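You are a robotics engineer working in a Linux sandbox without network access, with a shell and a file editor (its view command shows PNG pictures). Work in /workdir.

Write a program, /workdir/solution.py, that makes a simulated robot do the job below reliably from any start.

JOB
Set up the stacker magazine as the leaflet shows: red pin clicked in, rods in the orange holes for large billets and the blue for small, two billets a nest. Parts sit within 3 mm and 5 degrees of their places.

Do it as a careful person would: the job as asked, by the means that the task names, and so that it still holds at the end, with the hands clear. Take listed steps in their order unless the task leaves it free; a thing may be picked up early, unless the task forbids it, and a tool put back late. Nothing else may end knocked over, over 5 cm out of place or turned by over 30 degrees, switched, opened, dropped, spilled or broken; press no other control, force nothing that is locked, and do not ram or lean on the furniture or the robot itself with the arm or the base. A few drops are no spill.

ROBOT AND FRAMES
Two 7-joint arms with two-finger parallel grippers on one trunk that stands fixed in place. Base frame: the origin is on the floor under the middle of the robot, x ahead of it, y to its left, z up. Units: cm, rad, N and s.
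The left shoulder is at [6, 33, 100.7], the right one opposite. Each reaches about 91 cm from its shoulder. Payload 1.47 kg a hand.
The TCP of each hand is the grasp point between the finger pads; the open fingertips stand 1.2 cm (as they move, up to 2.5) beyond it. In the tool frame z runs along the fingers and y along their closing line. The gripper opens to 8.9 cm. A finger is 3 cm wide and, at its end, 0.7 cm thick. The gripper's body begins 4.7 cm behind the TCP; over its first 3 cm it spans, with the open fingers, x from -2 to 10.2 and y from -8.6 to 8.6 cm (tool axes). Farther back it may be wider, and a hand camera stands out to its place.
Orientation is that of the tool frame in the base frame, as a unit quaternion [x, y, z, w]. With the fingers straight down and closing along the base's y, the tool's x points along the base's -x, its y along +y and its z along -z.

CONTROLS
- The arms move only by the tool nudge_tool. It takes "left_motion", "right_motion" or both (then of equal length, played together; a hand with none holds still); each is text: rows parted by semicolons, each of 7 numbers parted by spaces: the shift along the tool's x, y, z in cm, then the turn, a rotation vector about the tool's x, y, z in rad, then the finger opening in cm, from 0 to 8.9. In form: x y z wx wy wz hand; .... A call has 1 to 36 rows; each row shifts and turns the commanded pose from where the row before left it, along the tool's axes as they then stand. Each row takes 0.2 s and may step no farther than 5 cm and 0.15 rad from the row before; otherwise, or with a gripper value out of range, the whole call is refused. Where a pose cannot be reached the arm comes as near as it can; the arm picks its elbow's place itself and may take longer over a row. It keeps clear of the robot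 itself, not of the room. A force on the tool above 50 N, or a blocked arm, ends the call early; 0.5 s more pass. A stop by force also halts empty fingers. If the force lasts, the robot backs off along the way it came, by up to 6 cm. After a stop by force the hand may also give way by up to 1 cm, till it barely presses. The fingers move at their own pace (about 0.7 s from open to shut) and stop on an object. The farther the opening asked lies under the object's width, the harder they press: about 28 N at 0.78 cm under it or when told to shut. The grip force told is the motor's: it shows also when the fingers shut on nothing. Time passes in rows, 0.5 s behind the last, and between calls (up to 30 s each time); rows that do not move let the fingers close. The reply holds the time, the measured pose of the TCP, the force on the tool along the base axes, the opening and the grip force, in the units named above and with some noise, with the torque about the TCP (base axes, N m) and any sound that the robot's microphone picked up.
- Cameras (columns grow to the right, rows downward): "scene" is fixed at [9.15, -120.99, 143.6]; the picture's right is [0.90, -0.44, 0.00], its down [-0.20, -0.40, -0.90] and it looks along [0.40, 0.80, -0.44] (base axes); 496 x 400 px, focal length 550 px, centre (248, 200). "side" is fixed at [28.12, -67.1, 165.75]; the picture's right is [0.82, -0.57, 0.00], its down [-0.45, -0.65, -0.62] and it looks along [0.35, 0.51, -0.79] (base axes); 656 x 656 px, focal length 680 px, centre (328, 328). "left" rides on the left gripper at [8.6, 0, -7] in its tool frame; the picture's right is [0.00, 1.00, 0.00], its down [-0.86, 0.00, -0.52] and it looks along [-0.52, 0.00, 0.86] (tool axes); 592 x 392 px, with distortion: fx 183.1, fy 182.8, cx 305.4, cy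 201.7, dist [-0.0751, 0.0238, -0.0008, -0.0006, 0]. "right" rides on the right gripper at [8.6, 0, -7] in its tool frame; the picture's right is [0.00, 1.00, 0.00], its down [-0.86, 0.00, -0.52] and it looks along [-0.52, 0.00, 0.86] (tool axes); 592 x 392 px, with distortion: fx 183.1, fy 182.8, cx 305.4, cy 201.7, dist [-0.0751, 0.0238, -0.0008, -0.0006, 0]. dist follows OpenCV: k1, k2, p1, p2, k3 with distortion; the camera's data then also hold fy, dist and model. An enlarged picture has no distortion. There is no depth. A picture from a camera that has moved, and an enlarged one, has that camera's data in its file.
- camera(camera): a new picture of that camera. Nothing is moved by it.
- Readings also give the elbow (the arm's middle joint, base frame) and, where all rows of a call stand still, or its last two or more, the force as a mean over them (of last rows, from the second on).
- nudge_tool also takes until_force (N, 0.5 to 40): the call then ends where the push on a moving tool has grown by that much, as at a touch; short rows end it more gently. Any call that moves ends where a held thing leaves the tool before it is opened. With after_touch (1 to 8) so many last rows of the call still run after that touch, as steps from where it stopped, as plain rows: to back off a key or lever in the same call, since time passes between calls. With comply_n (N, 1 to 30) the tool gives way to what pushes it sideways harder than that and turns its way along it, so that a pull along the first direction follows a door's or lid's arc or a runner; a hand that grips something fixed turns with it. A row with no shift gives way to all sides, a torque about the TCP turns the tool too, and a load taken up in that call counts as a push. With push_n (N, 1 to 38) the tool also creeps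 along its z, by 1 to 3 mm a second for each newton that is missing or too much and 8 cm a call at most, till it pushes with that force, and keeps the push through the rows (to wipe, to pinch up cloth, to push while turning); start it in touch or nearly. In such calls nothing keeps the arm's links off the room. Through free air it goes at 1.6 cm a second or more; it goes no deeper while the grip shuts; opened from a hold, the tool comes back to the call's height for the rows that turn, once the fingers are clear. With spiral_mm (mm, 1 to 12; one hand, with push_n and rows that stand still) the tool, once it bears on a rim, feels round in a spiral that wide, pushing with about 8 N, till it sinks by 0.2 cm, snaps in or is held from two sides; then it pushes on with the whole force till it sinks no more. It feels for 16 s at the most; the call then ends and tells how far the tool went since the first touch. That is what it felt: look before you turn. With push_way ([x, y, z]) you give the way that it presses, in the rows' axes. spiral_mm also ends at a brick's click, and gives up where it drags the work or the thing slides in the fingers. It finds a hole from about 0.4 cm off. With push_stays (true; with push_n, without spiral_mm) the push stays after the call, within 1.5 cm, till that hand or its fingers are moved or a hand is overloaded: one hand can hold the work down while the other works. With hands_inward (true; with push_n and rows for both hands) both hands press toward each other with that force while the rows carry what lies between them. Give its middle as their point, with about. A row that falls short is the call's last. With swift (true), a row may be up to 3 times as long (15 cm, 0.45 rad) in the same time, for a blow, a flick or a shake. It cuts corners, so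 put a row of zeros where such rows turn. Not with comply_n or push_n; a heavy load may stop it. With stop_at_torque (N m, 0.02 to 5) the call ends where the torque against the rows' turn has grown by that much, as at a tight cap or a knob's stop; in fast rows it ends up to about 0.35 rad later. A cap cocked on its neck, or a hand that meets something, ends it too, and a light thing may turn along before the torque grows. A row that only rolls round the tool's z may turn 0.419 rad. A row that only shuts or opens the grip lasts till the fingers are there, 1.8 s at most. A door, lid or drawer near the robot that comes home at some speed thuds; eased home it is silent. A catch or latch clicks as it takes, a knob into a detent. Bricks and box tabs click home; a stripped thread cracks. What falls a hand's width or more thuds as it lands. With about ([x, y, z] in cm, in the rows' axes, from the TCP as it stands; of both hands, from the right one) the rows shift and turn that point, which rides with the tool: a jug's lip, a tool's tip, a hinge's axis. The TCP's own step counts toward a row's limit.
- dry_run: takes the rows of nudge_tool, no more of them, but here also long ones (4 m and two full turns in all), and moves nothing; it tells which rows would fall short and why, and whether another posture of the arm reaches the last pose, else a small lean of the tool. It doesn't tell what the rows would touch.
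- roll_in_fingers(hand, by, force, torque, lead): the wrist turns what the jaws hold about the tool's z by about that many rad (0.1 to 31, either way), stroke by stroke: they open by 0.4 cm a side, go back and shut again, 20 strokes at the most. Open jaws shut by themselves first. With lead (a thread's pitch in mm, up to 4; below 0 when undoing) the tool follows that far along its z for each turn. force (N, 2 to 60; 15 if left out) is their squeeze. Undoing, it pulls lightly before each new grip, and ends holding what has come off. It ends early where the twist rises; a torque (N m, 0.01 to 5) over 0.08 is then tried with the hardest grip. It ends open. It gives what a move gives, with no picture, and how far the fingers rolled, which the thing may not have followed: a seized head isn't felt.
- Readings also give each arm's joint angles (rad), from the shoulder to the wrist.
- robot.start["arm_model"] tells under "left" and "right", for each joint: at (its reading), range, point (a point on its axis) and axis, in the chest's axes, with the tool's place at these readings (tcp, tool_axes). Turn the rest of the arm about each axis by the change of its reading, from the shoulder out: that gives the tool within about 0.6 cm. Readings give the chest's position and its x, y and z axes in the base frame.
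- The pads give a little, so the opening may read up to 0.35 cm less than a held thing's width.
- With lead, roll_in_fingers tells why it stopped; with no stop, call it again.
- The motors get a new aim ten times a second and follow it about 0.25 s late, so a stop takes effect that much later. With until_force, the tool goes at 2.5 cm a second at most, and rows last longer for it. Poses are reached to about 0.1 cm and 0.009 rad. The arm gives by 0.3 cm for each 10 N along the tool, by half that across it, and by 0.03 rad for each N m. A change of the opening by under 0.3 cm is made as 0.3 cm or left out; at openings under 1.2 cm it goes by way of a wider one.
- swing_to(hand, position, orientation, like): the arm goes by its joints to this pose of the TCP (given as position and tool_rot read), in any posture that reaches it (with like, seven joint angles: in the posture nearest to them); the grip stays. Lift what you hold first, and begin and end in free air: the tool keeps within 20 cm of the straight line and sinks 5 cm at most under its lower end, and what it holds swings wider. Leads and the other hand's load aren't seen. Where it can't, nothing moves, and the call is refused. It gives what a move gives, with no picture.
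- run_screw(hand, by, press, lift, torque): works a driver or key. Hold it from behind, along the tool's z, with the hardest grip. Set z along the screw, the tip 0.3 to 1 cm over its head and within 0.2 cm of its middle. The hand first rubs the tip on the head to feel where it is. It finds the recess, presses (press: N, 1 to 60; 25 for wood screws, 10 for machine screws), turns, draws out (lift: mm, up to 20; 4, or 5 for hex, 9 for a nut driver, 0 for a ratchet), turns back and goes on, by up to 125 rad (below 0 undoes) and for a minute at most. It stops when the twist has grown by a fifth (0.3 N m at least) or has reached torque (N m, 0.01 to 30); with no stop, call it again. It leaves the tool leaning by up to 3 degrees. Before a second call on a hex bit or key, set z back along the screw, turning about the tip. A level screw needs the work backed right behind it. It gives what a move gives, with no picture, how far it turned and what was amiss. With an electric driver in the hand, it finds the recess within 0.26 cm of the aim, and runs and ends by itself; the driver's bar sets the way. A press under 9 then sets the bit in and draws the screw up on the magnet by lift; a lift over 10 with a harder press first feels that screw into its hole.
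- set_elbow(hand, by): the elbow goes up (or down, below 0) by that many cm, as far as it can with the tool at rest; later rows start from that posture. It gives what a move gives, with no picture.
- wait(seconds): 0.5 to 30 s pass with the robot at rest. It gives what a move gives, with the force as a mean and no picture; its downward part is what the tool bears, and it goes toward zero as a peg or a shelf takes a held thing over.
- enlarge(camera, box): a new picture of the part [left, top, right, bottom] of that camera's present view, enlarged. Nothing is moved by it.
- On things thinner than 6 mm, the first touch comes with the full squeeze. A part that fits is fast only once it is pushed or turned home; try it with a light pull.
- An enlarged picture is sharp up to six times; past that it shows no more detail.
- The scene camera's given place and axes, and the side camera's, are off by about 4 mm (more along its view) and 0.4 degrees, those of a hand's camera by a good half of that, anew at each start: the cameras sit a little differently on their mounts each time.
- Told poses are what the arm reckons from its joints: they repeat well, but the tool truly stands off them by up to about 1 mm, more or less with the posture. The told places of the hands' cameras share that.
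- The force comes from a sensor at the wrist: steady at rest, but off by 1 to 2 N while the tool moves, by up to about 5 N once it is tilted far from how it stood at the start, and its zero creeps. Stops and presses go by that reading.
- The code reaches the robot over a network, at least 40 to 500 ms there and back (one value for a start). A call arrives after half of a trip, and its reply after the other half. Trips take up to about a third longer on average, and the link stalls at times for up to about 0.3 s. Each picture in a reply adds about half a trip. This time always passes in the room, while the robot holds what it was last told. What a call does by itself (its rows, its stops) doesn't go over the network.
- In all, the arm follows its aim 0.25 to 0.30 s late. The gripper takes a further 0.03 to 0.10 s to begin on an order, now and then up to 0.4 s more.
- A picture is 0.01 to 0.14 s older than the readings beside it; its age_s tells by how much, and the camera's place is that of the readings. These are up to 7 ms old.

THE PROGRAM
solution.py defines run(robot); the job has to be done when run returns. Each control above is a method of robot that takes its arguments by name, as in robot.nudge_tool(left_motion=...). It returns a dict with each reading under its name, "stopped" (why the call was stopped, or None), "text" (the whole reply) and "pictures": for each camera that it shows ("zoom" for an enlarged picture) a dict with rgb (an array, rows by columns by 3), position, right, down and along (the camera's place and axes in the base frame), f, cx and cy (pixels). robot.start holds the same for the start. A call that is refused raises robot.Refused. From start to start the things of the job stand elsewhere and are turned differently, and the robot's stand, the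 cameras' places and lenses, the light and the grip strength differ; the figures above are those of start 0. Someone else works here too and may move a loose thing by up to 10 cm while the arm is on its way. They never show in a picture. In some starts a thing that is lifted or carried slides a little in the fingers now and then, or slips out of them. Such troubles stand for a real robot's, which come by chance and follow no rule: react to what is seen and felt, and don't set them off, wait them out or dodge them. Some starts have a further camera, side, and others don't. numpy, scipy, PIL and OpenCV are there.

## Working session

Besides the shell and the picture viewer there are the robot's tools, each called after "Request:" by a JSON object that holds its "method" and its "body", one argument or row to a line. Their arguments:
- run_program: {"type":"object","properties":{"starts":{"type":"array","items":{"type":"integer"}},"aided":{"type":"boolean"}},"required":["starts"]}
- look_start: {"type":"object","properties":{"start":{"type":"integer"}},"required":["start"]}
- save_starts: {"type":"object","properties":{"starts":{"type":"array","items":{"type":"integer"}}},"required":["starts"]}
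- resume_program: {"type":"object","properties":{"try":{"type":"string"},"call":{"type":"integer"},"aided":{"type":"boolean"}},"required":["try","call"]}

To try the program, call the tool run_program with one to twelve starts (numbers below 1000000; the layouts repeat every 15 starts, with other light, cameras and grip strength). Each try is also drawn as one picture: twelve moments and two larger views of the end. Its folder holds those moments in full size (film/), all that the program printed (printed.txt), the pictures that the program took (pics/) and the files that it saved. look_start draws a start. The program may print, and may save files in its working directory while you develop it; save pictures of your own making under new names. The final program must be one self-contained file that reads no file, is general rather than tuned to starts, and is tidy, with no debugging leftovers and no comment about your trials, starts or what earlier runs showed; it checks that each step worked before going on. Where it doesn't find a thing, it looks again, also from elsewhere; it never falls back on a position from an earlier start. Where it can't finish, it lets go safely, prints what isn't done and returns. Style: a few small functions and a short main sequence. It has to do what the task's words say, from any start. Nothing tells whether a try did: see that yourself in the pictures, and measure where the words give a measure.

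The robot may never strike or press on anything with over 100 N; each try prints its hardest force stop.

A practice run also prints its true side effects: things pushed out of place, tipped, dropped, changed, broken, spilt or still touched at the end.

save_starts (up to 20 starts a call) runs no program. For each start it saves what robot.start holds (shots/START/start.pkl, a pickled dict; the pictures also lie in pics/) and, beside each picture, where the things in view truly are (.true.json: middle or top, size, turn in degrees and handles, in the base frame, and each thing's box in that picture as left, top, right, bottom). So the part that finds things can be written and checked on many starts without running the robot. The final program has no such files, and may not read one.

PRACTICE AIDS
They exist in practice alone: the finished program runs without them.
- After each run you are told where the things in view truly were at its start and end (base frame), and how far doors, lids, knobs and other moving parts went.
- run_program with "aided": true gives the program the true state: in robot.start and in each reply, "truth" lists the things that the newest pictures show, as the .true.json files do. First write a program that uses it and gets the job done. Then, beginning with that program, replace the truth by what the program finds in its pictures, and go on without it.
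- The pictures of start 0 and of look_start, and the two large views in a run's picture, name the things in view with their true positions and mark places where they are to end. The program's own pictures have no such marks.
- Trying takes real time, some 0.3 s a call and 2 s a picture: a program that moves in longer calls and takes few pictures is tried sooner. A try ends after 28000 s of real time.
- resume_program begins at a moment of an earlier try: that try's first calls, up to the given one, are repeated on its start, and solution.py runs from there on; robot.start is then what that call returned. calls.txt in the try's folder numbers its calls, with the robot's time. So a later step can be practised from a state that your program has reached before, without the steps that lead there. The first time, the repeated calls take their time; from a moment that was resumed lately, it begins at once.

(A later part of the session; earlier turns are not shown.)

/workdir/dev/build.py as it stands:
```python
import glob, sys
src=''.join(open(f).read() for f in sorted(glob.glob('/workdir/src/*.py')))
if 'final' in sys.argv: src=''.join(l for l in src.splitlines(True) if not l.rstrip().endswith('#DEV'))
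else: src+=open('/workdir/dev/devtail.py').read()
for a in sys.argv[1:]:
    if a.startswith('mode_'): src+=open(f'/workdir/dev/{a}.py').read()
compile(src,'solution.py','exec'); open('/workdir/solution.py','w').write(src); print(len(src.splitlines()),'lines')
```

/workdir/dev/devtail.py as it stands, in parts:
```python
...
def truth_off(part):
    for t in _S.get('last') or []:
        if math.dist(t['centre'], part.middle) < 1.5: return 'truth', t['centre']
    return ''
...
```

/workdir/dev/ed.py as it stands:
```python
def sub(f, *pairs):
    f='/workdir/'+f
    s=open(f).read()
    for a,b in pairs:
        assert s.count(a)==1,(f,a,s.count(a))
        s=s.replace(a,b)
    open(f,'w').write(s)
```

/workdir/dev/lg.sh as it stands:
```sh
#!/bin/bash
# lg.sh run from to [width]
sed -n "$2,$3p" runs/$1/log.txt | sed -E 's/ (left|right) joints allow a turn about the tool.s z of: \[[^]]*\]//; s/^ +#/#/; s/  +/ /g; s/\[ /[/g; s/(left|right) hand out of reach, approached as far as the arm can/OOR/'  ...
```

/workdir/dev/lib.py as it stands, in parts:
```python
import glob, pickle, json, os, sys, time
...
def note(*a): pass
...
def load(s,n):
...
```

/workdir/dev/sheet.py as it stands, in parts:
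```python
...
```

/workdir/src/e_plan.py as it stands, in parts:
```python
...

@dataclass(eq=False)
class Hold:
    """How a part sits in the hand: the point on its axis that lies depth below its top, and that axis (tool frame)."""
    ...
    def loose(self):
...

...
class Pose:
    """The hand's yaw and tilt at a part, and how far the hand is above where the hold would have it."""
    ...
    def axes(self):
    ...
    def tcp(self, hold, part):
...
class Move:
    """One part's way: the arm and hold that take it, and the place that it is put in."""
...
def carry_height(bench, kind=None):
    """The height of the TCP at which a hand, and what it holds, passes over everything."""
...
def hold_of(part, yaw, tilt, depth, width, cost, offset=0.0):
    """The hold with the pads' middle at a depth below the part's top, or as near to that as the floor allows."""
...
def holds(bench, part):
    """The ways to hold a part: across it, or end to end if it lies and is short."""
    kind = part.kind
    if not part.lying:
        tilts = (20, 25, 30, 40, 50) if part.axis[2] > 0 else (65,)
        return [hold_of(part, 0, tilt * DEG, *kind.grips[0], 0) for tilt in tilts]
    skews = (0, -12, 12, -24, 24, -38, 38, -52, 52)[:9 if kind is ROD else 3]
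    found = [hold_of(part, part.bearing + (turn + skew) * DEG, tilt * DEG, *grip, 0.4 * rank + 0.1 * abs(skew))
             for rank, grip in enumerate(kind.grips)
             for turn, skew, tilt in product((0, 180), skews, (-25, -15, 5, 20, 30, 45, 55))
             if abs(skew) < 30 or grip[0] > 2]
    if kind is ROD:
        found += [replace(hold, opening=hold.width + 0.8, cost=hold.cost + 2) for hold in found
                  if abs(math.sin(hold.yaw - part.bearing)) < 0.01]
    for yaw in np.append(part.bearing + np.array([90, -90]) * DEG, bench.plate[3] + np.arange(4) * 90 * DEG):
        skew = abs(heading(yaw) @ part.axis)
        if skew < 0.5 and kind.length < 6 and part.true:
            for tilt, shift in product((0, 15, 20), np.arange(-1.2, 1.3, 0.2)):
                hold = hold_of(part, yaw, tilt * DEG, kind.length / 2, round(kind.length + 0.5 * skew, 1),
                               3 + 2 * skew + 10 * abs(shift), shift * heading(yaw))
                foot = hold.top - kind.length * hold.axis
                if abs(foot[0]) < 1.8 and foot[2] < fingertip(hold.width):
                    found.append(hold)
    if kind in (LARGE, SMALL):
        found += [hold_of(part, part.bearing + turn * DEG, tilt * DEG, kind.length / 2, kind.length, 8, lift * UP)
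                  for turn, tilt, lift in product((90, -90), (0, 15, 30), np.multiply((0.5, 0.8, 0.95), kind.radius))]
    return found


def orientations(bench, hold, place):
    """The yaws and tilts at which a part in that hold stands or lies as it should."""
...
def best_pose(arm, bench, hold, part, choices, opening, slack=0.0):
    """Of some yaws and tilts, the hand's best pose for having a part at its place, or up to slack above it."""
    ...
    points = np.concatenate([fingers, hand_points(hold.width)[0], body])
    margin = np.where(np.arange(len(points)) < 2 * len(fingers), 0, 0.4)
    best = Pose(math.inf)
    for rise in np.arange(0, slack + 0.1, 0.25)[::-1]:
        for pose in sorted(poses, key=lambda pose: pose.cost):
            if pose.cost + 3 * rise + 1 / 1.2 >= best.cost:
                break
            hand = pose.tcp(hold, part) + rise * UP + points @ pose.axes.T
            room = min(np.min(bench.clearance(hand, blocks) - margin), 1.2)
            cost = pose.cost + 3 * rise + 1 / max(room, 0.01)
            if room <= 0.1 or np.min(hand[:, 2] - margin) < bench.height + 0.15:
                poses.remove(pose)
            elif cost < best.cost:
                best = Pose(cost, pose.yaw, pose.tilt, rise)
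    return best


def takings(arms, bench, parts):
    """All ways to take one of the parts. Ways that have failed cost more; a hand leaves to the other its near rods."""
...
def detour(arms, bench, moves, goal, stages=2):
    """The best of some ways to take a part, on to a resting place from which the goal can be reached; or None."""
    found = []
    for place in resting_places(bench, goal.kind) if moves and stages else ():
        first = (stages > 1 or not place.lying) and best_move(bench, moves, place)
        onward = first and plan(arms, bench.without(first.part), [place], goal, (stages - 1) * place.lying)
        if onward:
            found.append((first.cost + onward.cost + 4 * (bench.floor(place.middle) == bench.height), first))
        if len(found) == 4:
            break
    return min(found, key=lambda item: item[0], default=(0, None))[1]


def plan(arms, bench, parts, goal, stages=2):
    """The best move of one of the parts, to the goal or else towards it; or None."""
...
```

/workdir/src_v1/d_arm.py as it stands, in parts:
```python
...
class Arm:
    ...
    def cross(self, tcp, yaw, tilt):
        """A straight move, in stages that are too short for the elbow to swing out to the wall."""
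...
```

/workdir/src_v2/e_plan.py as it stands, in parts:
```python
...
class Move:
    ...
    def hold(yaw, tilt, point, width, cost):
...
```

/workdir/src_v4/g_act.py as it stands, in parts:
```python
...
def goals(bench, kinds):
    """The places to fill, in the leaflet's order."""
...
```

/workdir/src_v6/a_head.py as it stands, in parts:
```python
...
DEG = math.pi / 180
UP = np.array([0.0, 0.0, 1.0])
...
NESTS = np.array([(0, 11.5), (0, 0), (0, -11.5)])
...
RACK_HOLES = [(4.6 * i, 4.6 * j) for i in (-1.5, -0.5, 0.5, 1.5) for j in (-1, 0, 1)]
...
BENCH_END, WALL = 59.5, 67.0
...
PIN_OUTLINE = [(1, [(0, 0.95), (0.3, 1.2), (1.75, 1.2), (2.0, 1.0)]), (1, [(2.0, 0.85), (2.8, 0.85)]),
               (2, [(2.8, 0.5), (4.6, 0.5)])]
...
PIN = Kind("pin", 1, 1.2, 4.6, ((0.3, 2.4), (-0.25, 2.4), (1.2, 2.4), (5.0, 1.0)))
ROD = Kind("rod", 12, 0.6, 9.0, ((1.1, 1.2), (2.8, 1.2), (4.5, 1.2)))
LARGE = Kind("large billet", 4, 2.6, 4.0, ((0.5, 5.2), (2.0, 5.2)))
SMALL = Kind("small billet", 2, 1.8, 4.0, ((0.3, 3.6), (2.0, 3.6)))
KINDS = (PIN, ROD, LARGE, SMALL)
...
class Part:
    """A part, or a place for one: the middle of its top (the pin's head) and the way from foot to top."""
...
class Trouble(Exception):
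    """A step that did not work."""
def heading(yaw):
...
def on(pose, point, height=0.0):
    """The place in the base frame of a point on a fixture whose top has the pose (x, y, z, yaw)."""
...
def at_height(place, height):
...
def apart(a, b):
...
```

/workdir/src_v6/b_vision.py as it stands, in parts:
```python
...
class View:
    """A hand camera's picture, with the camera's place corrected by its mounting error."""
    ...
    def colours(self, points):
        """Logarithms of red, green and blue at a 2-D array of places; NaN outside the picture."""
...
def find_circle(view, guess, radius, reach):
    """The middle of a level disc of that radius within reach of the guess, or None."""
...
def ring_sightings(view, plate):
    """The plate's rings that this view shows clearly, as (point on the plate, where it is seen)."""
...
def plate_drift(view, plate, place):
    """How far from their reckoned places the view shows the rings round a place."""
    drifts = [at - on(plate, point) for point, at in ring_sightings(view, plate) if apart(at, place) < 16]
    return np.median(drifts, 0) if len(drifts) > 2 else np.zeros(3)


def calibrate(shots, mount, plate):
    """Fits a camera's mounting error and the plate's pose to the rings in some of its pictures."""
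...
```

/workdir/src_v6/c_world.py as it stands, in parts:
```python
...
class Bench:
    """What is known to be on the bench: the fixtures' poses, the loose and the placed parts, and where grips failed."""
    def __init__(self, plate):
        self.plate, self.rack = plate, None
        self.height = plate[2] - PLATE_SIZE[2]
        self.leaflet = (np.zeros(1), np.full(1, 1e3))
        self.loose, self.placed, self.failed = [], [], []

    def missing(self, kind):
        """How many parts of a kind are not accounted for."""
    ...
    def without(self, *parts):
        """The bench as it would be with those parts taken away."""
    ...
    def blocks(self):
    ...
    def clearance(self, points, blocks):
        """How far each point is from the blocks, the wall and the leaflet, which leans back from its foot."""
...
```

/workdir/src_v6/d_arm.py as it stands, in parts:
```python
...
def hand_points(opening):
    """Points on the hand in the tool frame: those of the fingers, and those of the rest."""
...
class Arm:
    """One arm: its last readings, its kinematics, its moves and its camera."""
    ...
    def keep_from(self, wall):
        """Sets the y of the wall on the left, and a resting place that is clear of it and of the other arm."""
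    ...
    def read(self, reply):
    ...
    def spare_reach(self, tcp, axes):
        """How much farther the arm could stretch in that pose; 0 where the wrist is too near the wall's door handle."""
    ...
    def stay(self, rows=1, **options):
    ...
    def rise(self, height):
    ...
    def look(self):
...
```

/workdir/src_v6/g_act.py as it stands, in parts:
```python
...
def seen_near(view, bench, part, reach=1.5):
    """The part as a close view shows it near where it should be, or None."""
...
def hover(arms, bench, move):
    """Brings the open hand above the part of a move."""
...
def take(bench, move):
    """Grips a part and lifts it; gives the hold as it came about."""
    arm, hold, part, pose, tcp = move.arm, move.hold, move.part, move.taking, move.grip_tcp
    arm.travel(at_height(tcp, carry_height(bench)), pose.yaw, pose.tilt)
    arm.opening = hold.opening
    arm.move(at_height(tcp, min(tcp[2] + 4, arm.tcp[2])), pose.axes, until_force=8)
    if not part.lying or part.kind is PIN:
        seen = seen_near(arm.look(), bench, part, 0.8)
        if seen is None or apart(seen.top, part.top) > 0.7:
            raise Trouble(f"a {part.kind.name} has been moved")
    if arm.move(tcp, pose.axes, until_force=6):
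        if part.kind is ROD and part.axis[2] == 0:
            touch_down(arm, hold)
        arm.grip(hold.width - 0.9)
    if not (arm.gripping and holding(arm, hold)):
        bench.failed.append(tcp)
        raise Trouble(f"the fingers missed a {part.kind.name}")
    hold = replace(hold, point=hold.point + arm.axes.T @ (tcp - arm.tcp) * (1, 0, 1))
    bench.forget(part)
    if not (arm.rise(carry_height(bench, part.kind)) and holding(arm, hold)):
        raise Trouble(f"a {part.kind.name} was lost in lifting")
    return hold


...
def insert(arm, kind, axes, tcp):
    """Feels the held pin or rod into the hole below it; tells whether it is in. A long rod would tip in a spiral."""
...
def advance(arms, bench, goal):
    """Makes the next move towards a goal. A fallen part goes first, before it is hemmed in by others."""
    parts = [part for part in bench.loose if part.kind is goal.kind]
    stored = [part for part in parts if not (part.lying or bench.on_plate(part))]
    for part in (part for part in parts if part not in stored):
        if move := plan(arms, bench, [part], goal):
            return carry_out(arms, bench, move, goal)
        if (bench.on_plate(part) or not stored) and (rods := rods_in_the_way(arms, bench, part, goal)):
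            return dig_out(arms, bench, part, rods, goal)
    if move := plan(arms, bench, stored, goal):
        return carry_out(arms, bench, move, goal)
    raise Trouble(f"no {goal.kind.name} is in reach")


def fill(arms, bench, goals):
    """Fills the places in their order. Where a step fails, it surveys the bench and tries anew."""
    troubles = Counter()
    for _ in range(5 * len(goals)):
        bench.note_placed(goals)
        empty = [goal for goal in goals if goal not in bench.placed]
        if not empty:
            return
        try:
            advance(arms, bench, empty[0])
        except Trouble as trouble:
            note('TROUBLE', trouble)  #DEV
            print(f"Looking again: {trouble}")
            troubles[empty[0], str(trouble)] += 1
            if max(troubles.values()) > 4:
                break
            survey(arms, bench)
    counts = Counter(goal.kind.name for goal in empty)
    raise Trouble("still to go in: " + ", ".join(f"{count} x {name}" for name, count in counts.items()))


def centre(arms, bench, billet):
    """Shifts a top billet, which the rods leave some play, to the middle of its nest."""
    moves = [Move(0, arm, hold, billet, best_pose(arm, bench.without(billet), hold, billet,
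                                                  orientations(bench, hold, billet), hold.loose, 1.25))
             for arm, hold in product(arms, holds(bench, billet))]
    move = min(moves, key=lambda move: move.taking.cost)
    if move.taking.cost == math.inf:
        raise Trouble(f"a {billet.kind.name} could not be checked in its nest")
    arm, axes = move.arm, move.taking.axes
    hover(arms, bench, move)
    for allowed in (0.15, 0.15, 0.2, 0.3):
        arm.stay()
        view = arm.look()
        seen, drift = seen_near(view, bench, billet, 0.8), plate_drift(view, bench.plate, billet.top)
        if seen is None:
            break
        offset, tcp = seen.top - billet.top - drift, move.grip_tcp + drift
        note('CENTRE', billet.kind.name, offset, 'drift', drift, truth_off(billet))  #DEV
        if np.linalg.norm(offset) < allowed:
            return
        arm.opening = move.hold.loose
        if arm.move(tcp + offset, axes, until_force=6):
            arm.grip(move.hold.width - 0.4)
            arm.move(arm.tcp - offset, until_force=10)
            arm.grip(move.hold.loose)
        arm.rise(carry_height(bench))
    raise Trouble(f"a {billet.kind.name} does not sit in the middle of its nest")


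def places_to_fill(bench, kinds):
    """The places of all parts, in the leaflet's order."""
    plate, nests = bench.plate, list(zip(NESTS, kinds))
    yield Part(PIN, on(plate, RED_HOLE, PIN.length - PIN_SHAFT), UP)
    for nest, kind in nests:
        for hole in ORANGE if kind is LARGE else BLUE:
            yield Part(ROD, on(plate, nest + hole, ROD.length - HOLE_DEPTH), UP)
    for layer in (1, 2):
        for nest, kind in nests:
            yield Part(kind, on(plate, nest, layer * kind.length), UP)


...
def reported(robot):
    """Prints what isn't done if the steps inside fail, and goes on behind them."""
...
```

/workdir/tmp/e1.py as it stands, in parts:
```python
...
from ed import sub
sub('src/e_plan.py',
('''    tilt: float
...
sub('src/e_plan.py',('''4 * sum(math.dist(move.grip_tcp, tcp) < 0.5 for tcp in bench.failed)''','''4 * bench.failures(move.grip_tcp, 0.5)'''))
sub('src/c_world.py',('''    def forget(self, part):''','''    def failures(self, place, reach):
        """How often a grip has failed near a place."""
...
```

```bash
cd /workdir && cat > dev/t33.py <<'E'
from lib import *
# ortho crops of a pin with the model's outline: run n top(x y z) bearing
ims=[]
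for run,n,top,b in [('028_start110',52,(85.42,37.72,75.19),-21),('028_start110',50,(85.42,37.72,75.19),-21),('027_start100',43,(79.25,33.33,75.29),-48),('028_start114',45,(71.74,34.0,75.34),-54)]:
    d=pickle.load(open(f'runs/{run}/s{n:03d}.pkl','rb')); v=View(d,d['mount']); ax=heading(np.array(b*DEG)); side=np.cross(ax,UP); top=np.array(top)
    u=np.arange(-1,6,.0175); w=np.arange(-2.5,2.5,.0175)
    P=top-u[:,None,None]*ax+w[None,:,None]*side
    im=np.uint8(np.clip(np.exp(np.nan_to_num(v.colours(P)))-15,0,255))[...,::-1].copy()
    for k in range(0,6): cv2.line(im,(0,int((k+1)/.0175)),(40,int((k+1)/.0175)),(0,255,255),1)
    for paint,o in PIN_OUTLINE:
        for s in (1,-1): cv2.polylines(im,[np.int32([((s*r+2.5)/.0175,(dd+1)/.0175) for dd,r in o])],False,(0,255,0),1)
    print(v.origin-top, (v.origin-top)@ax)
    ims.append(im)
cv2.imwrite('tmp/o.png',np.hstack(ims))
E
python dev/t33.py; grep 'MOVE.*pin\|TROUBLE.*pin\|snap' runs/022_start50/log.txt | sed -E 's/ +/ /g' | cut -c1-150
```

```text
[-1.673 -0.108 16.453] -1.5232665383576813
[-1.383  0.071 26.293] -1.3163031971371462
[ 0.229 -0.099 16.078] 0.22667361442580083
[ 2.959 -0.845 12.954] 2.4226729240115144
MOVE left pin [85.16 37.78 75.26] y-33 t30 w 1.0 -> [58.73 5.51 75.26] y-12 t30 rise 0.0 cost 5.83 STAGE real 105
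TROUBLE the fingers missed a pin
MOVE left pin [86.26 37.65 75.26] y-36 t30 w 1.0 -> [58.73 5.51 75.26] y0 t30 rise 0.0 cost 4.33 STAGE real 153
MOVE left pin [58.78 5.76 75.26] y0 t-15 w 2.4 -> [66.18 2.23 80.06] y-30 t75 rise 0.0 cost 5.61 real 183
 #100 t164 l [64.45 3.3 80.25] y-30 t76 w2.48/1.5 F [-3. 1. 8.] E22 heard: snap
```

View /workdir/tmp/o.png

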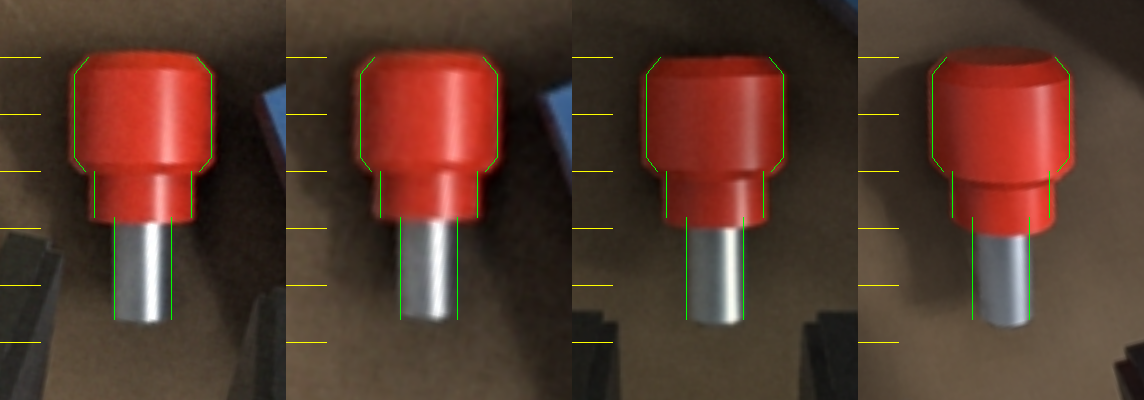

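```bash
cd /workdir && cat > dev/t34.py <<'E'
from lib import *
class Rb: start=pickle.load(open('shots/0/start.pkl','rb'))
arms=[Arm(Rb,'left'),Arm(Rb,'right')]
def load_bench(run):
    f=sorted(glob.glob(f'runs/{run}/b[0-9]*.pkl'))[0]; d=pickle.load(open(f,'rb')); K={k.name:k for k in KINDS}
    b=Bench(d['plate']); b.rack,b.leaflet=d['rack'],d['leaflet']; b.loose=[Part(K[n],t,a) for n,t,a in d['loose']]
    for a in arms: a.keep_from(b.plate[1]+WALL)
    return b
if __name__=='__main__':
  b=load_bench('028_start110'); pin=b.loose[0]; print(pin,b.rack,[p.top.round(1) for p in b.loose if p.kind is ROD and p.top[0]>75])
  for top,br in [((85.42,37.72,75.19),-21),((85.38,37.29,75.19),-24)]:
    b.loose[0]=pin=Part(PIN,np.array(top),heading(np.array(br*DEG)))
    for m in sorted(takings(arms,b,[pin]),key=lambda m:m.cost): print(m.arm.side,'y%.0f t%.0f d%.1f w%.1f c%.1f'%(m.hold.yaw/DEG,m.hold.tilt/DEG,m.hold.depth,m.hold.width,m.cost),'spare %.1f'%m.arm.spare_reach(m.grip_tcp,m.taking.axes))
    for dep,w in PIN.grips:
      for sk in (0,-12,-24):
        o=[]
        for t in (15,20,25,30):
            h=hold_of(pin,pin.bearing+sk*DEG,t*DEG,dep,w,0); p=Pose(0,h.yaw,h.tilt); tcp=p.tcp(h,pin); f,body=hand_points(h.opening); bl=b.without(pin).blocks()
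            o.append('t%d sp%.1f/%.1f f%.2f b%.2f'%(t,arms[0].spare_reach(tcp,p.axes),arms[0].spare_reach(at_height(tcp,91),p.axes),b.clearance(tcp+f@p.axes.T,bl).min(),b.clearance(tcp+body@p.axes.T,bl).min()))
        if dep in (-.25,5): print(dep,sk,' | '.join(o))
E
python dev/t34.py
```

```text
Part(kind=Kind(name='pin', count=1, radius=1.2, length=4.6, grips=((0.3, 2.4), (-0.25, 2.4), (1.2, 2.4), (5.0, 1.0))), top=array([85.672, 37.873, 75.188]), axis=array([ 0.934, -0.358,  0.   ])) [70.163 28.917 76.488  0.   ] [array([77. , 28.9, 83.4]), array([77. , 33.5, 83.4]), array([77. , 24.3, 83.4])]
left y-33 t30 d5.0 w1.0 c5.3 spare 6.5
left y-33 t20 d5.0 w1.0 c6.2 spare 3.9
left y147 t-25 d5.0 w1.0 c9.3 spare 5.3
left y147 t-15 d5.0 w1.0 c14.2 spare 2.5
-0.25 0 t15 sp-1.5/-2.6 f-0.82 b1.74 | t20 sp0.3/-0.6 f-0.86 b1.43 | t25 sp1.8/1.2 f-0.91 b1.36 | t30 sp3.3/2.9 f-0.97 b1.37
-0.25 -12 t15 sp-2.2/-3.3 f-0.74 b2.50 | t20 sp-0.7/-1.6 f-0.76 b2.45 | t25 sp0.7/-0.0 f-0.79 b2.16 | t30 sp2.0/1.5 f-0.82 b1.85
-0.25 -24 t15 sp-3.1/-4.3 f-0.63 b1.84 | t20 sp-1.9/-2.9 f-0.61 b1.64 | t25 sp-0.8/-1.6 f-0.59 b1.50 | t30 sp0.2/-0.4 f-0.59 b1.42
5.0 0 t15 sp3.2/2.0 f0.44 b0.18 | t20 sp4.9/3.9 f0.45 b0.21 | t25 sp6.4/5.7 f0.46 b0.17 | t30 sp7.8/7.4 f0.48 b0.31
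5.0 -12 t15 sp2.5/1.2 f0.39 b0.56 | t20 sp3.9/2.9 f0.41 b0.86 | t25 sp5.3/4.5 f0.43 b1.20 | t30 sp6.5/6.0 f0.46 b1.56
5.0 -24 t15 sp1.5/0.2 f0.24 b1.43 | t20 sp2.7/1.5 f0.26 b1.66 | t25 sp3.7/2.8 f0.29 b1.97 | t30 sp4.6/4.0 f0.39 b2.34
left y-36 t30 d5.0 w1.0 c5.8 spare 6.0
left y-36 t20 d5.0 w1.0 c8.1 spare 3.6
left y144 t-25 d5.0 w1.0 c10.8 spare 4.9
left y144 t-15 d5.0 w1.0 c12.7 spare 2.2
-0.25 0 t15 sp-1.5/-2.7 f-0.99 b1.55 | t20 sp0.1/-0.8 f-0.93 b1.30 | t25 sp1.7/1.0 f-0.91 b1.27 | t30 sp3.1/2.7 f-0.97 b1.27
-0.25 -12 t15 sp-2.3/-3.5 f-0.82 b2.45 | t20 sp-0.8/-1.8 f-0.86 b2.25 | t25 sp0.5/-0.3 f-0.91 b1.91 | t30 sp1.7/1.2 f-0.97 b1.60
-0.25 -24 t15 sp-3.3/-4.5 f-0.79 b1.60 | t20 sp-2.1/-3.2 f-0.73 b1.41 | t25 sp-1.1/-1.9 f-0.82 b1.28 | t30 sp-0.2/-0.8 f-0.87 b1.22
5.0 0 t15 sp3.0/1.8 f0.23 b0.09 | t20 sp4.6/3.7 f0.24 b0.09 | t25 sp6.2/5.4 f0.26 b0.16 | t30 sp7.5/7.1 f0.36 b0.40
5.0 -12 t15 sp2.2/0.9 f0.22 b0.62 | t20 sp3.6/2.5 f0.23 b0.97 | t25 sp4.9/4.1 f0.26 b1.34 | t30 sp6.0/5.5 f0.36 b1.59
5.0 -24 t15 sp1.2/-0.1 f0.11 b1.34 | t20 sp2.3/1.1 f0.13 b1.62 | t25 sp3.2/2.3 f0.21 b1.97 | t30 sp4.1/3.4 f0.22 b2.38
```

```bash
cd /workdir && cat > dev/t35.py <<'E'
from lib import *
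import re
for run in sys.argv[1:]:
    L=open(f'runs/{run}/log.txt').read().split('\n'); end=[i for i,l in enumerate(L) if l.startswith('calibrate')][-1]
    ns=[int(re.search(r'#(\d+)',l)[1]) for l in L[:end] if ' shot ' in l]
    S=[pickle.load(open(f'runs/{run}/s{n:03d}.pkl','rb')) for n in ns]; b=pickle.load(open(f'runs/{run}/bench.pkl','rb'))
    true=np.array([72,round(b['plate'][1]*2)/2,77.2,0])
    for side in ('left','right'):
        own=[s for s in S if s['side']==side]; m,p=calibrate(own,*calibrate(own,np.zeros(6),b['plate']))
        print(run,side,m[:3],m[3:]/DEG,p[:3]-true[:3],'%.2f'%(p[3]/DEG))
        for s in own:
            v=View(s,m); f=ring_sightings(v,p); e=np.array([at-on(p,pt) for pt,at in f])
            print('   n%d age %s mean %s sd %s max %.2f'%(len(f),s.get('age_s'),e.mean(0)[:2],e.std(0)[:2],np.abs(e).max()), s['tcp'])
E
python dev/t35.py 028_start116 028_start113; bash dev/lg.sh 028_start116 1 16 150
```

```text
028_start116 left [-0.072  0.341 -0.516] [ 0.781 -0.157  0.831] [-0.158 -0.007  0.198] -1.01
   n21 age 0.018 mean [-0.051  0.014] sd [0.016 0.02 ] max 0.09 [ 62.01  18.96 106.7 ]
   n17 age 0.019 mean [0.051 0.014] sd [0.038 0.033] max 0.12 [66.78  0.24 91.54]
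   n24 age 0.036 mean [-0.028 -0.066] sd [0.008 0.024] max 0.12 [66.79  0.33 91.56]
   n15 age 0.043 mean [0.012 0.052] sd [0.018 0.03 ] max 0.12 [66.82  0.3  91.54]
028_start116 right [ 0.085 -0.043 -0.067] [-0.129  0.001  0.278] [ 0.039 -0.106  0.069] -0.28
   n24 age 0.035 mean [0.006 0.004] sd [0.012 0.013] max 0.03 [ 61.96 -19.04 106.7 ]
   n17 age 0.041 mean [ 0. -0.] sd [0.015 0.01 ] max 0.03 [ 69.12 -15.29  91.56]
   n24 age 0.025 mean [ 0.004 -0.005] sd [0.013 0.011] max 0.03 [ 69.11 -15.33  91.57]
   n17 age 0.019 mean [-0.002  0.002] sd [0.007 0.016] max 0.03 [ 69.1  -15.28  91.54]
028_start113 left [-0.084 -0.054  0.205] [-0.012  0.012  0.216] [-0.205 -0.022  0.065] -0.43
   n14 age 0.069 mean [-0.081 -0.011] sd [0.024 0.022] max 0.12 [ 62.01  18.99 106.69]
   n14 age 0.066 mean [0.073 0.011] sd [0.022 0.014] max 0.12 [62.74 -6.29 92.87]
   n24 age 0.081 mean [-0.055 -0.089] sd [0.017 0.027] max 0.15 [62.75 -6.22 92.95]
   n18 age 0.069 mean [0.013 0.062] sd [0.027 0.027] max 0.09 [62.77 -6.26 92.93]
028_start113 right [-0.093 -0.272 -0.021] [-0.219  0.062  0.319] [-0.063 -0.214 -0.082] -0.02
   n24 age 0.078 mean [0.018 0.013] sd [0.015 0.017] max 0.03 [ 62.   -18.97 106.66]
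   n17 age 0.096 mean [-0.012 -0.007] sd [0.015 0.022] max 0.06 [ 68.8  -24.87  92.85]
   n24 age 0.082 mean [-0.003  0.008] sd [0.008 0.02 ] max 0.03 [ 68.77 -24.9   92.93]
   n17 age 0.086 mean [ 0.002 -0.007] sd [0.012 0.026] max 0.06 [ 68.78 -24.94  92.93]
#1 t4 l [34. 24.98 107.69] y-0 t0 w8.88/8.9 F [-0. 0. -0.] {'swing': 0.01} E32
#2 t8 r [61.96 -19.04 106.7 ] y-0 t30 w8.88/8.9 F [-0. 0. 0.] {'swing': 0.13} E-32
#3 shot right
#4 t10 r [47.99 -26.05 107.21] y-2 t15 w8.88/8.9 F [-0. -0. 0.] {'swing': 0.02} E-35
#5 t11 r [34. -33.06 107.72] y-0 t0 w8.88/8.9 F [0. -0. -0.] {'swing': 0.0} E-33
#6 t13 l [62.01 18.96 106.7 ] y-0 t30 w8.88/8.9 F [-0. 0. -0.] {'swing': 0.02} E32
#7 shot left
plate 0.74 [72. -8.5 76.56 0. ]
#8 t18 l [66.78 0.24 91.54] y-103 t25 w8.88/8.9 F [0. 0. -0.] {'swing': 0.03} E26
#9 shot left
#10 t20 l [66.72 0.27 91.57] y-60 t24 w8.88/8.9 F [-0. 0. -0.] {'swing': 0.01} E25
#11 t22 l [66.79 0.33 91.56] y-28 t45 w8.88/8.9 F [-0. 0. 0.] {'swing': 0.04} E24
#12 shot left
#13 t24 l [66.77 0.33 91.5 ] y3 t24 w8.88/8.9 F [-0. 0. -0.] {'swing': 0.01} E23
#14 t26 l [66.82 0.3 91.54] y47 t25 w8.88/8.9 F [0. 0. -0.] {'swing': 0.02} E18
#15 shot left
```

```bash
cd /workdir && cat > dev/t36.py <<'E'
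from lib import *
import re,lib
lib.note=lambda *a:None
out=[]
for run in sorted(glob.glob('runs/02[78]_start*')):
    L=open(f'{run}/log.txt').read().split('\n'); b=pickle.load(open(f'{run}/bench.pkl','rb')); P=b['plate']; o=[]
    for i,l in enumerate(L):
        m=re.match(r'\s+circle \[(.*?)\] off',l)
        if m and 'shot' in L[i-1]:
            g=np.array(list(map(float,m[1].split())))
            if abs(g[2]-P[2]-4)<.05 and abs(g[0]-72)<.5:
                n=int(re.search(r'#(\d+)',L[i-1])[1]); d=pickle.load(open(f'{run}/s{n:03d}.pkl','rb')); v=View(d,d['mount'])
                kind=SMALL if abs(g[1]-P[1])<3 else LARGE
                c=find_circle(v,g,kind.radius,.6); f=sorted(ring_sightings(v,P),key=lambda s:apart(s[1],g))[:4]
                if c is None or len(f)<2: continue
                e=c-g-np.median([at-on(P,pt) for pt,at in f],0); o.append('%s(%.2f,%.2f)'%(kind.name[0],*e[:2])); out.append(np.hypot(*e[:2]))
    print(run[-3:],*o)
print(np.sort(out).round(2))
E
python dev/t36.py | tail -12
```

```text
111 s(-0.16,-0.03) l(0.01,-0.09)
112 l(-0.22,0.18) s(-0.03,0.02)
113 l(0.18,-0.02) s(0.03,0.09)
114 s(-0.02,-0.03)
115 s(0.21,0.04) l(0.12,0.00)
116 s(0.03,-0.02) l(0.20,0.03)
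117 s(0.12,0.20)
118 s(-0.06,-0.06)
119 s(0.05,-0.19)
120 s(0.08,0.01)
121 s(-0.03,0.05) l(-0.13,-0.10)
[0.03 0.03 0.03 0.04 0.04 0.06 0.07 0.08 0.08 0.09 0.09 0.09 0.09 0.1  0.1  0.11 0.12 0.12 0.13 0.15 0.16 0.16 0.18 0.18 0.19 0.2  0.2  0.22 0.23 0.23 0.29]
```

```bash
cd /workdir && python - <<'E'
import sys; sys.path.insert(0,'dev')
from ed import sub
sub('src/b_vision.py',('''    """How far from their reckoned places the view shows the rings round a place."""
    drifts = [at - on(plate, point) for point, at in ring_sightings(view, plate) if apart(at, place) < 16]
''','''    """How far from their reckoned places the view shows the rings that are nearest to a place."""
    nearest = sorted(ring_sightings(view, plate), key=lambda sighting: apart(sighting[1], place))[:8]
    drifts = [at - on(plate, point) for point, at in nearest if apart(at, place) < 16]
'''))
sub('src/c_world.py',('''        self.loose, self.placed, self.failed = [], [], []
''','''        self.loose, self.placed, self.failed = [], [], []
        self.leeway = 0.0  # by how much a hand may come nearer to things than usual
'''))
sub('src/e_plan.py',('''            room = min(np.min(bench.clearance(hand, blocks) - margin), 1.2)
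''','''            room = min(np.min(bench.clearance(hand, blocks) - margin) + bench.leeway, 1.2)
'''),('''    found = [hold_of(part, part.bearing + (turn + skew) * DEG, tilt * DEG, *grip, 0.4 * rank + 0.1 * abs(skew))
             for rank, grip in enumerate(kind.grips)
             for turn, skew, tilt in product((0, 180), skews, (-25, -15, 5, 20, 30, 45, 55))
             if abs(skew) < 30 or grip[0] > 2]
''','''    found = []
    for (rank, (depth, width)), turn, skew, tilt in product(enumerate(kind.grips), (0, 180), skews, LYING_TILTS):
        if abs(skew) < 30 or depth > 2:
            # The very tip of a part easily escapes under slanted fingertips.
            cost = 0.4 * rank + 0.1 * abs(skew) + 0.6 * max(abs(tilt) - 20, 0) * (depth > kind.length)
            found.append(hold_of(part, part.bearing + (turn + skew) * DEG, tilt * DEG, depth, width, cost))
'''))
sub('src/g_act.py',('''        if part.kind is ROD and part.axis[2] == 0:
''','''        if hold.width < 1.5 and part.axis[2] == 0:
'''),('''    parts = [part for part in bench.loose if part.kind is goal.kind]
    stored''','''    parts = [part for part in bench.loose if part.kind is goal.kind]
    if not parts:
        raise Trouble(f"no {goal.kind.name} was found")
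    stored'''),('''    raise Trouble(f"no {goal.kind.name} is in reach")
''','''    bench.leeway += 0.15
    raise Trouble(f"no {goal.kind.name} is in reach")
'''),('''            advance(arms, bench, empty[0])
''','''            advance(arms, bench, empty[0])
            bench.leeway = 0.0
'''))
s=open('src/g_act.py').read()
a=s.index('def centre('); b=s.index('def places_to_fill(')
s=s[:a]+'''def sight_nest(arms, bench, goals, billet):
    """Plans how to pinch a top billet in its nest, and views the bare nest from there: that move and the drift."""
    full = copy(bench)
    full.loose, full.placed = [], [goal for goal in goals if goal is not billet]
    moves = [Move(0, arm, hold, billet, best_pose(arm, full, hold, billet, orientations(full, hold, billet), hold.loose, 1.25))
             for arm, hold in product(arms, holds(full, billet))]
    move = min(moves, key=lambda move: move.taking.cost)
    if move.taking.cost == math.inf:
        raise Trouble(f"a nest for {billet.kind.name}s is out of reach")
    hover(arms, bench, move)
    move.arm.stay()
    return move, plate_drift(move.arm.look(), bench.plate, billet.top)


def centre(arms, bench, move, drift):
    """Shifts a top billet, which the rods leave some play, to the middle of its nest."""
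    arm, billet = move.arm, move.part
    hover(arms, bench, move)
    for allowed in (0.12, 0.12, 0.15, 0.2, 0.27):
        arm.stay()
        seen = seen_near(arm.look(), bench, billet, 0.8)
        if seen is None:
            break
        offset = seen.top - billet.top - drift
        note('CENTRE', billet.kind.name, offset, 'drift', drift, truth_off(billet))  #DEV
        if np.linalg.norm(offset) < allowed:
            return
        arm.opening = move.hold.loose
        if arm.move(move.grip_tcp + drift + offset, move.taking.axes, until_force=6):
            arm.grip(move.hold.width - 0.4)
            arm.move(arm.tcp - offset, until_force=10)
            arm.grip(move.hold.loose)
        arm.rise(carry_height(bench))
    raise Trouble(f"a {billet.kind.name} does not sit in the middle of its nest")


'''+s[b:]
s=s.replace('''        fill(arms, bench, goals)
        for billet in goals[-len(NESTS):]:
            with reported(robot):
                centre(arms, bench, billet)
''','''        sights = [sight_nest(arms, bench, goals, billet) for billet in goals[-len(NESTS):]]
        fill(arms, bench, goals)
        for move, drift in sights:
            with reported(robot):
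                centre(arms, bench, move, drift)
''')
open('src/g_act.py','w').write(s)
sub('src/e_plan.py',('''@dataclass(eq=False)
class Hold:''','''STANDING_TILTS, LYING_TILTS = (20, 25, 30, 40, 50), (-25, -15, 5, 20, 30, 45, 55)  # of the hand, in degrees


@dataclass(eq=False)
class Hold:'''),('tilts = (20, 25, 30, 40, 50) if','tilts = STANDING_TILTS if'))
E
cat > dev/t37.py <<'E'
from lib import *
W=pickle.load(open('tmp/worlds.pkl','rb'))
class Rb: start=pickle.load(open('shots/0/start.pkl','rb'))
arms=[Arm(Rb,'left'),Arm(Rb,'right')]
import collections
rng=np.random.default_rng(1)
for s in map(int,sys.argv[1:]):
    w=W[s]; C=collections.Counter()
    for k in range(10):
        b=Bench(w['plate']+rng.normal(size=4)*(.06,.06,.08,.004)); b.rack=w['rack']+rng.normal(size=4)*(.1,.1,0,.01); b.rack[2]=b.height+2.5; b.leaflet=w['leaflet']
        for a in arms: a.keep_from(b.plate[1]+WALL)
        p=Part(PIN,*w['pin']); p=Part(PIN,at_height(p.top+rng.normal(size=3)*.15,b.height+1.2),heading(np.array(p.bearing+rng.normal()*2.5*DEG)))
        b.loose=[p]+[Part(ROD,on(b.rack,h,6.9),UP) for h in RACK_HOLES]+[Part(LARGE if 'large' in n else SMALL,q,UP) for n,q in w['billets']]
        g=next(places_to_fill(b,[LARGE,SMALL,LARGE]))
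        for n in range(5):
            b.leeway=.15*n; m=plan(arms,b,[p],g)
            if m: break
        C['none' if not m else '%s%s t%.0f d%.1f w%.0f%s'%('LEEWAY%d '%n if n else '',m.arm.side[0],m.hold.tilt/DEG,m.hold.depth,m.hold.width,'' if m.place is g else ' S')]+=1
    print(s-15,dict(C),flush=True)
E
(python dev/t37.py 15 16 17 18 19 20 21 22 > tmp/a.txt & python dev/t37.py 23 24 25 26 27 28 29 > tmp/b.txt; wait); cat tmp/a.txt tmp/b.txt
```

```text
0 {'l t30 d0.3 w2 S': 8, 'l t20 d0.3 w2 S': 2}
1 {'l t20 d5.0 w1 S': 9, 'l t20 d2.3 w5 S': 1}
2 {'r t20 d2.3 w5 S': 10}
3 {'l t-15 d-0.2 w2': 10}
4 {'r t-15 d-0.2 w2': 2, 'r t-25 d-0.2 w2': 8}
5 {'l t20 d5.0 w1 S': 8, 'l t30 d5.0 w1 S': 2}
6 {'l t-15 d0.3 w2': 10}
7 {'l t0 d2.3 w5 S': 10}
8 {'r t0 d2.3 w5 S': 8, 'r t20 d2.3 w5 S': 2}
9 {'l t5 d5.0 w1 S': 9, 'l t20 d1.2 w2 S': 1}
10 {'l t20 d5.0 w1 S': 10}
11 {'r t-15 d-0.2 w2': 2, 'l t55 d-0.2 w2 S': 1, 'r t-25 d-0.2 w2': 4, 'r t-15 d0.3 w2': 3}
12 {'l t-15 d-0.2 w2': 9, 'l t-15 d0.3 w2': 1}
13 {'l t20 d0.3 w2 S': 10}
14 {'l t15 d2.3 w5 S': 9, 'l t20 d2.3 w5 S': 1}
```

```bash
cd /workdir && python - <<'E'
import sys; sys.path.insert(0,'dev')
from ed import sub
sub('src/g_act.py',('''    moves = [Move(0, arm, hold, billet, best_pose(arm, full, hold, billet, orientations(full, hold, billet), hold.loose, 1.25))
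             for arm, hold in product(arms, holds(full, billet))]
    move = min(moves, key=lambda move: move.taking.cost)
    if move.taking.cost == math.inf:
''','''    moves = []
    for arm, hold in product(arms, holds(full, billet)):
        pose = best_pose(arm, full, hold, billet, orientations(full, hold, billet), hold.loose, 1.25)
        moves.append(Move(pose.cost, arm, hold, billet, pose))
    move = min(moves, key=lambda move: move.cost)
    if move.cost == math.inf:
'''))
E
python dev/build.py final; awk 'length>120{print NR": "$0}' solution.py; python dev/build.py
```

```text
1384 lines
1463 lines
```

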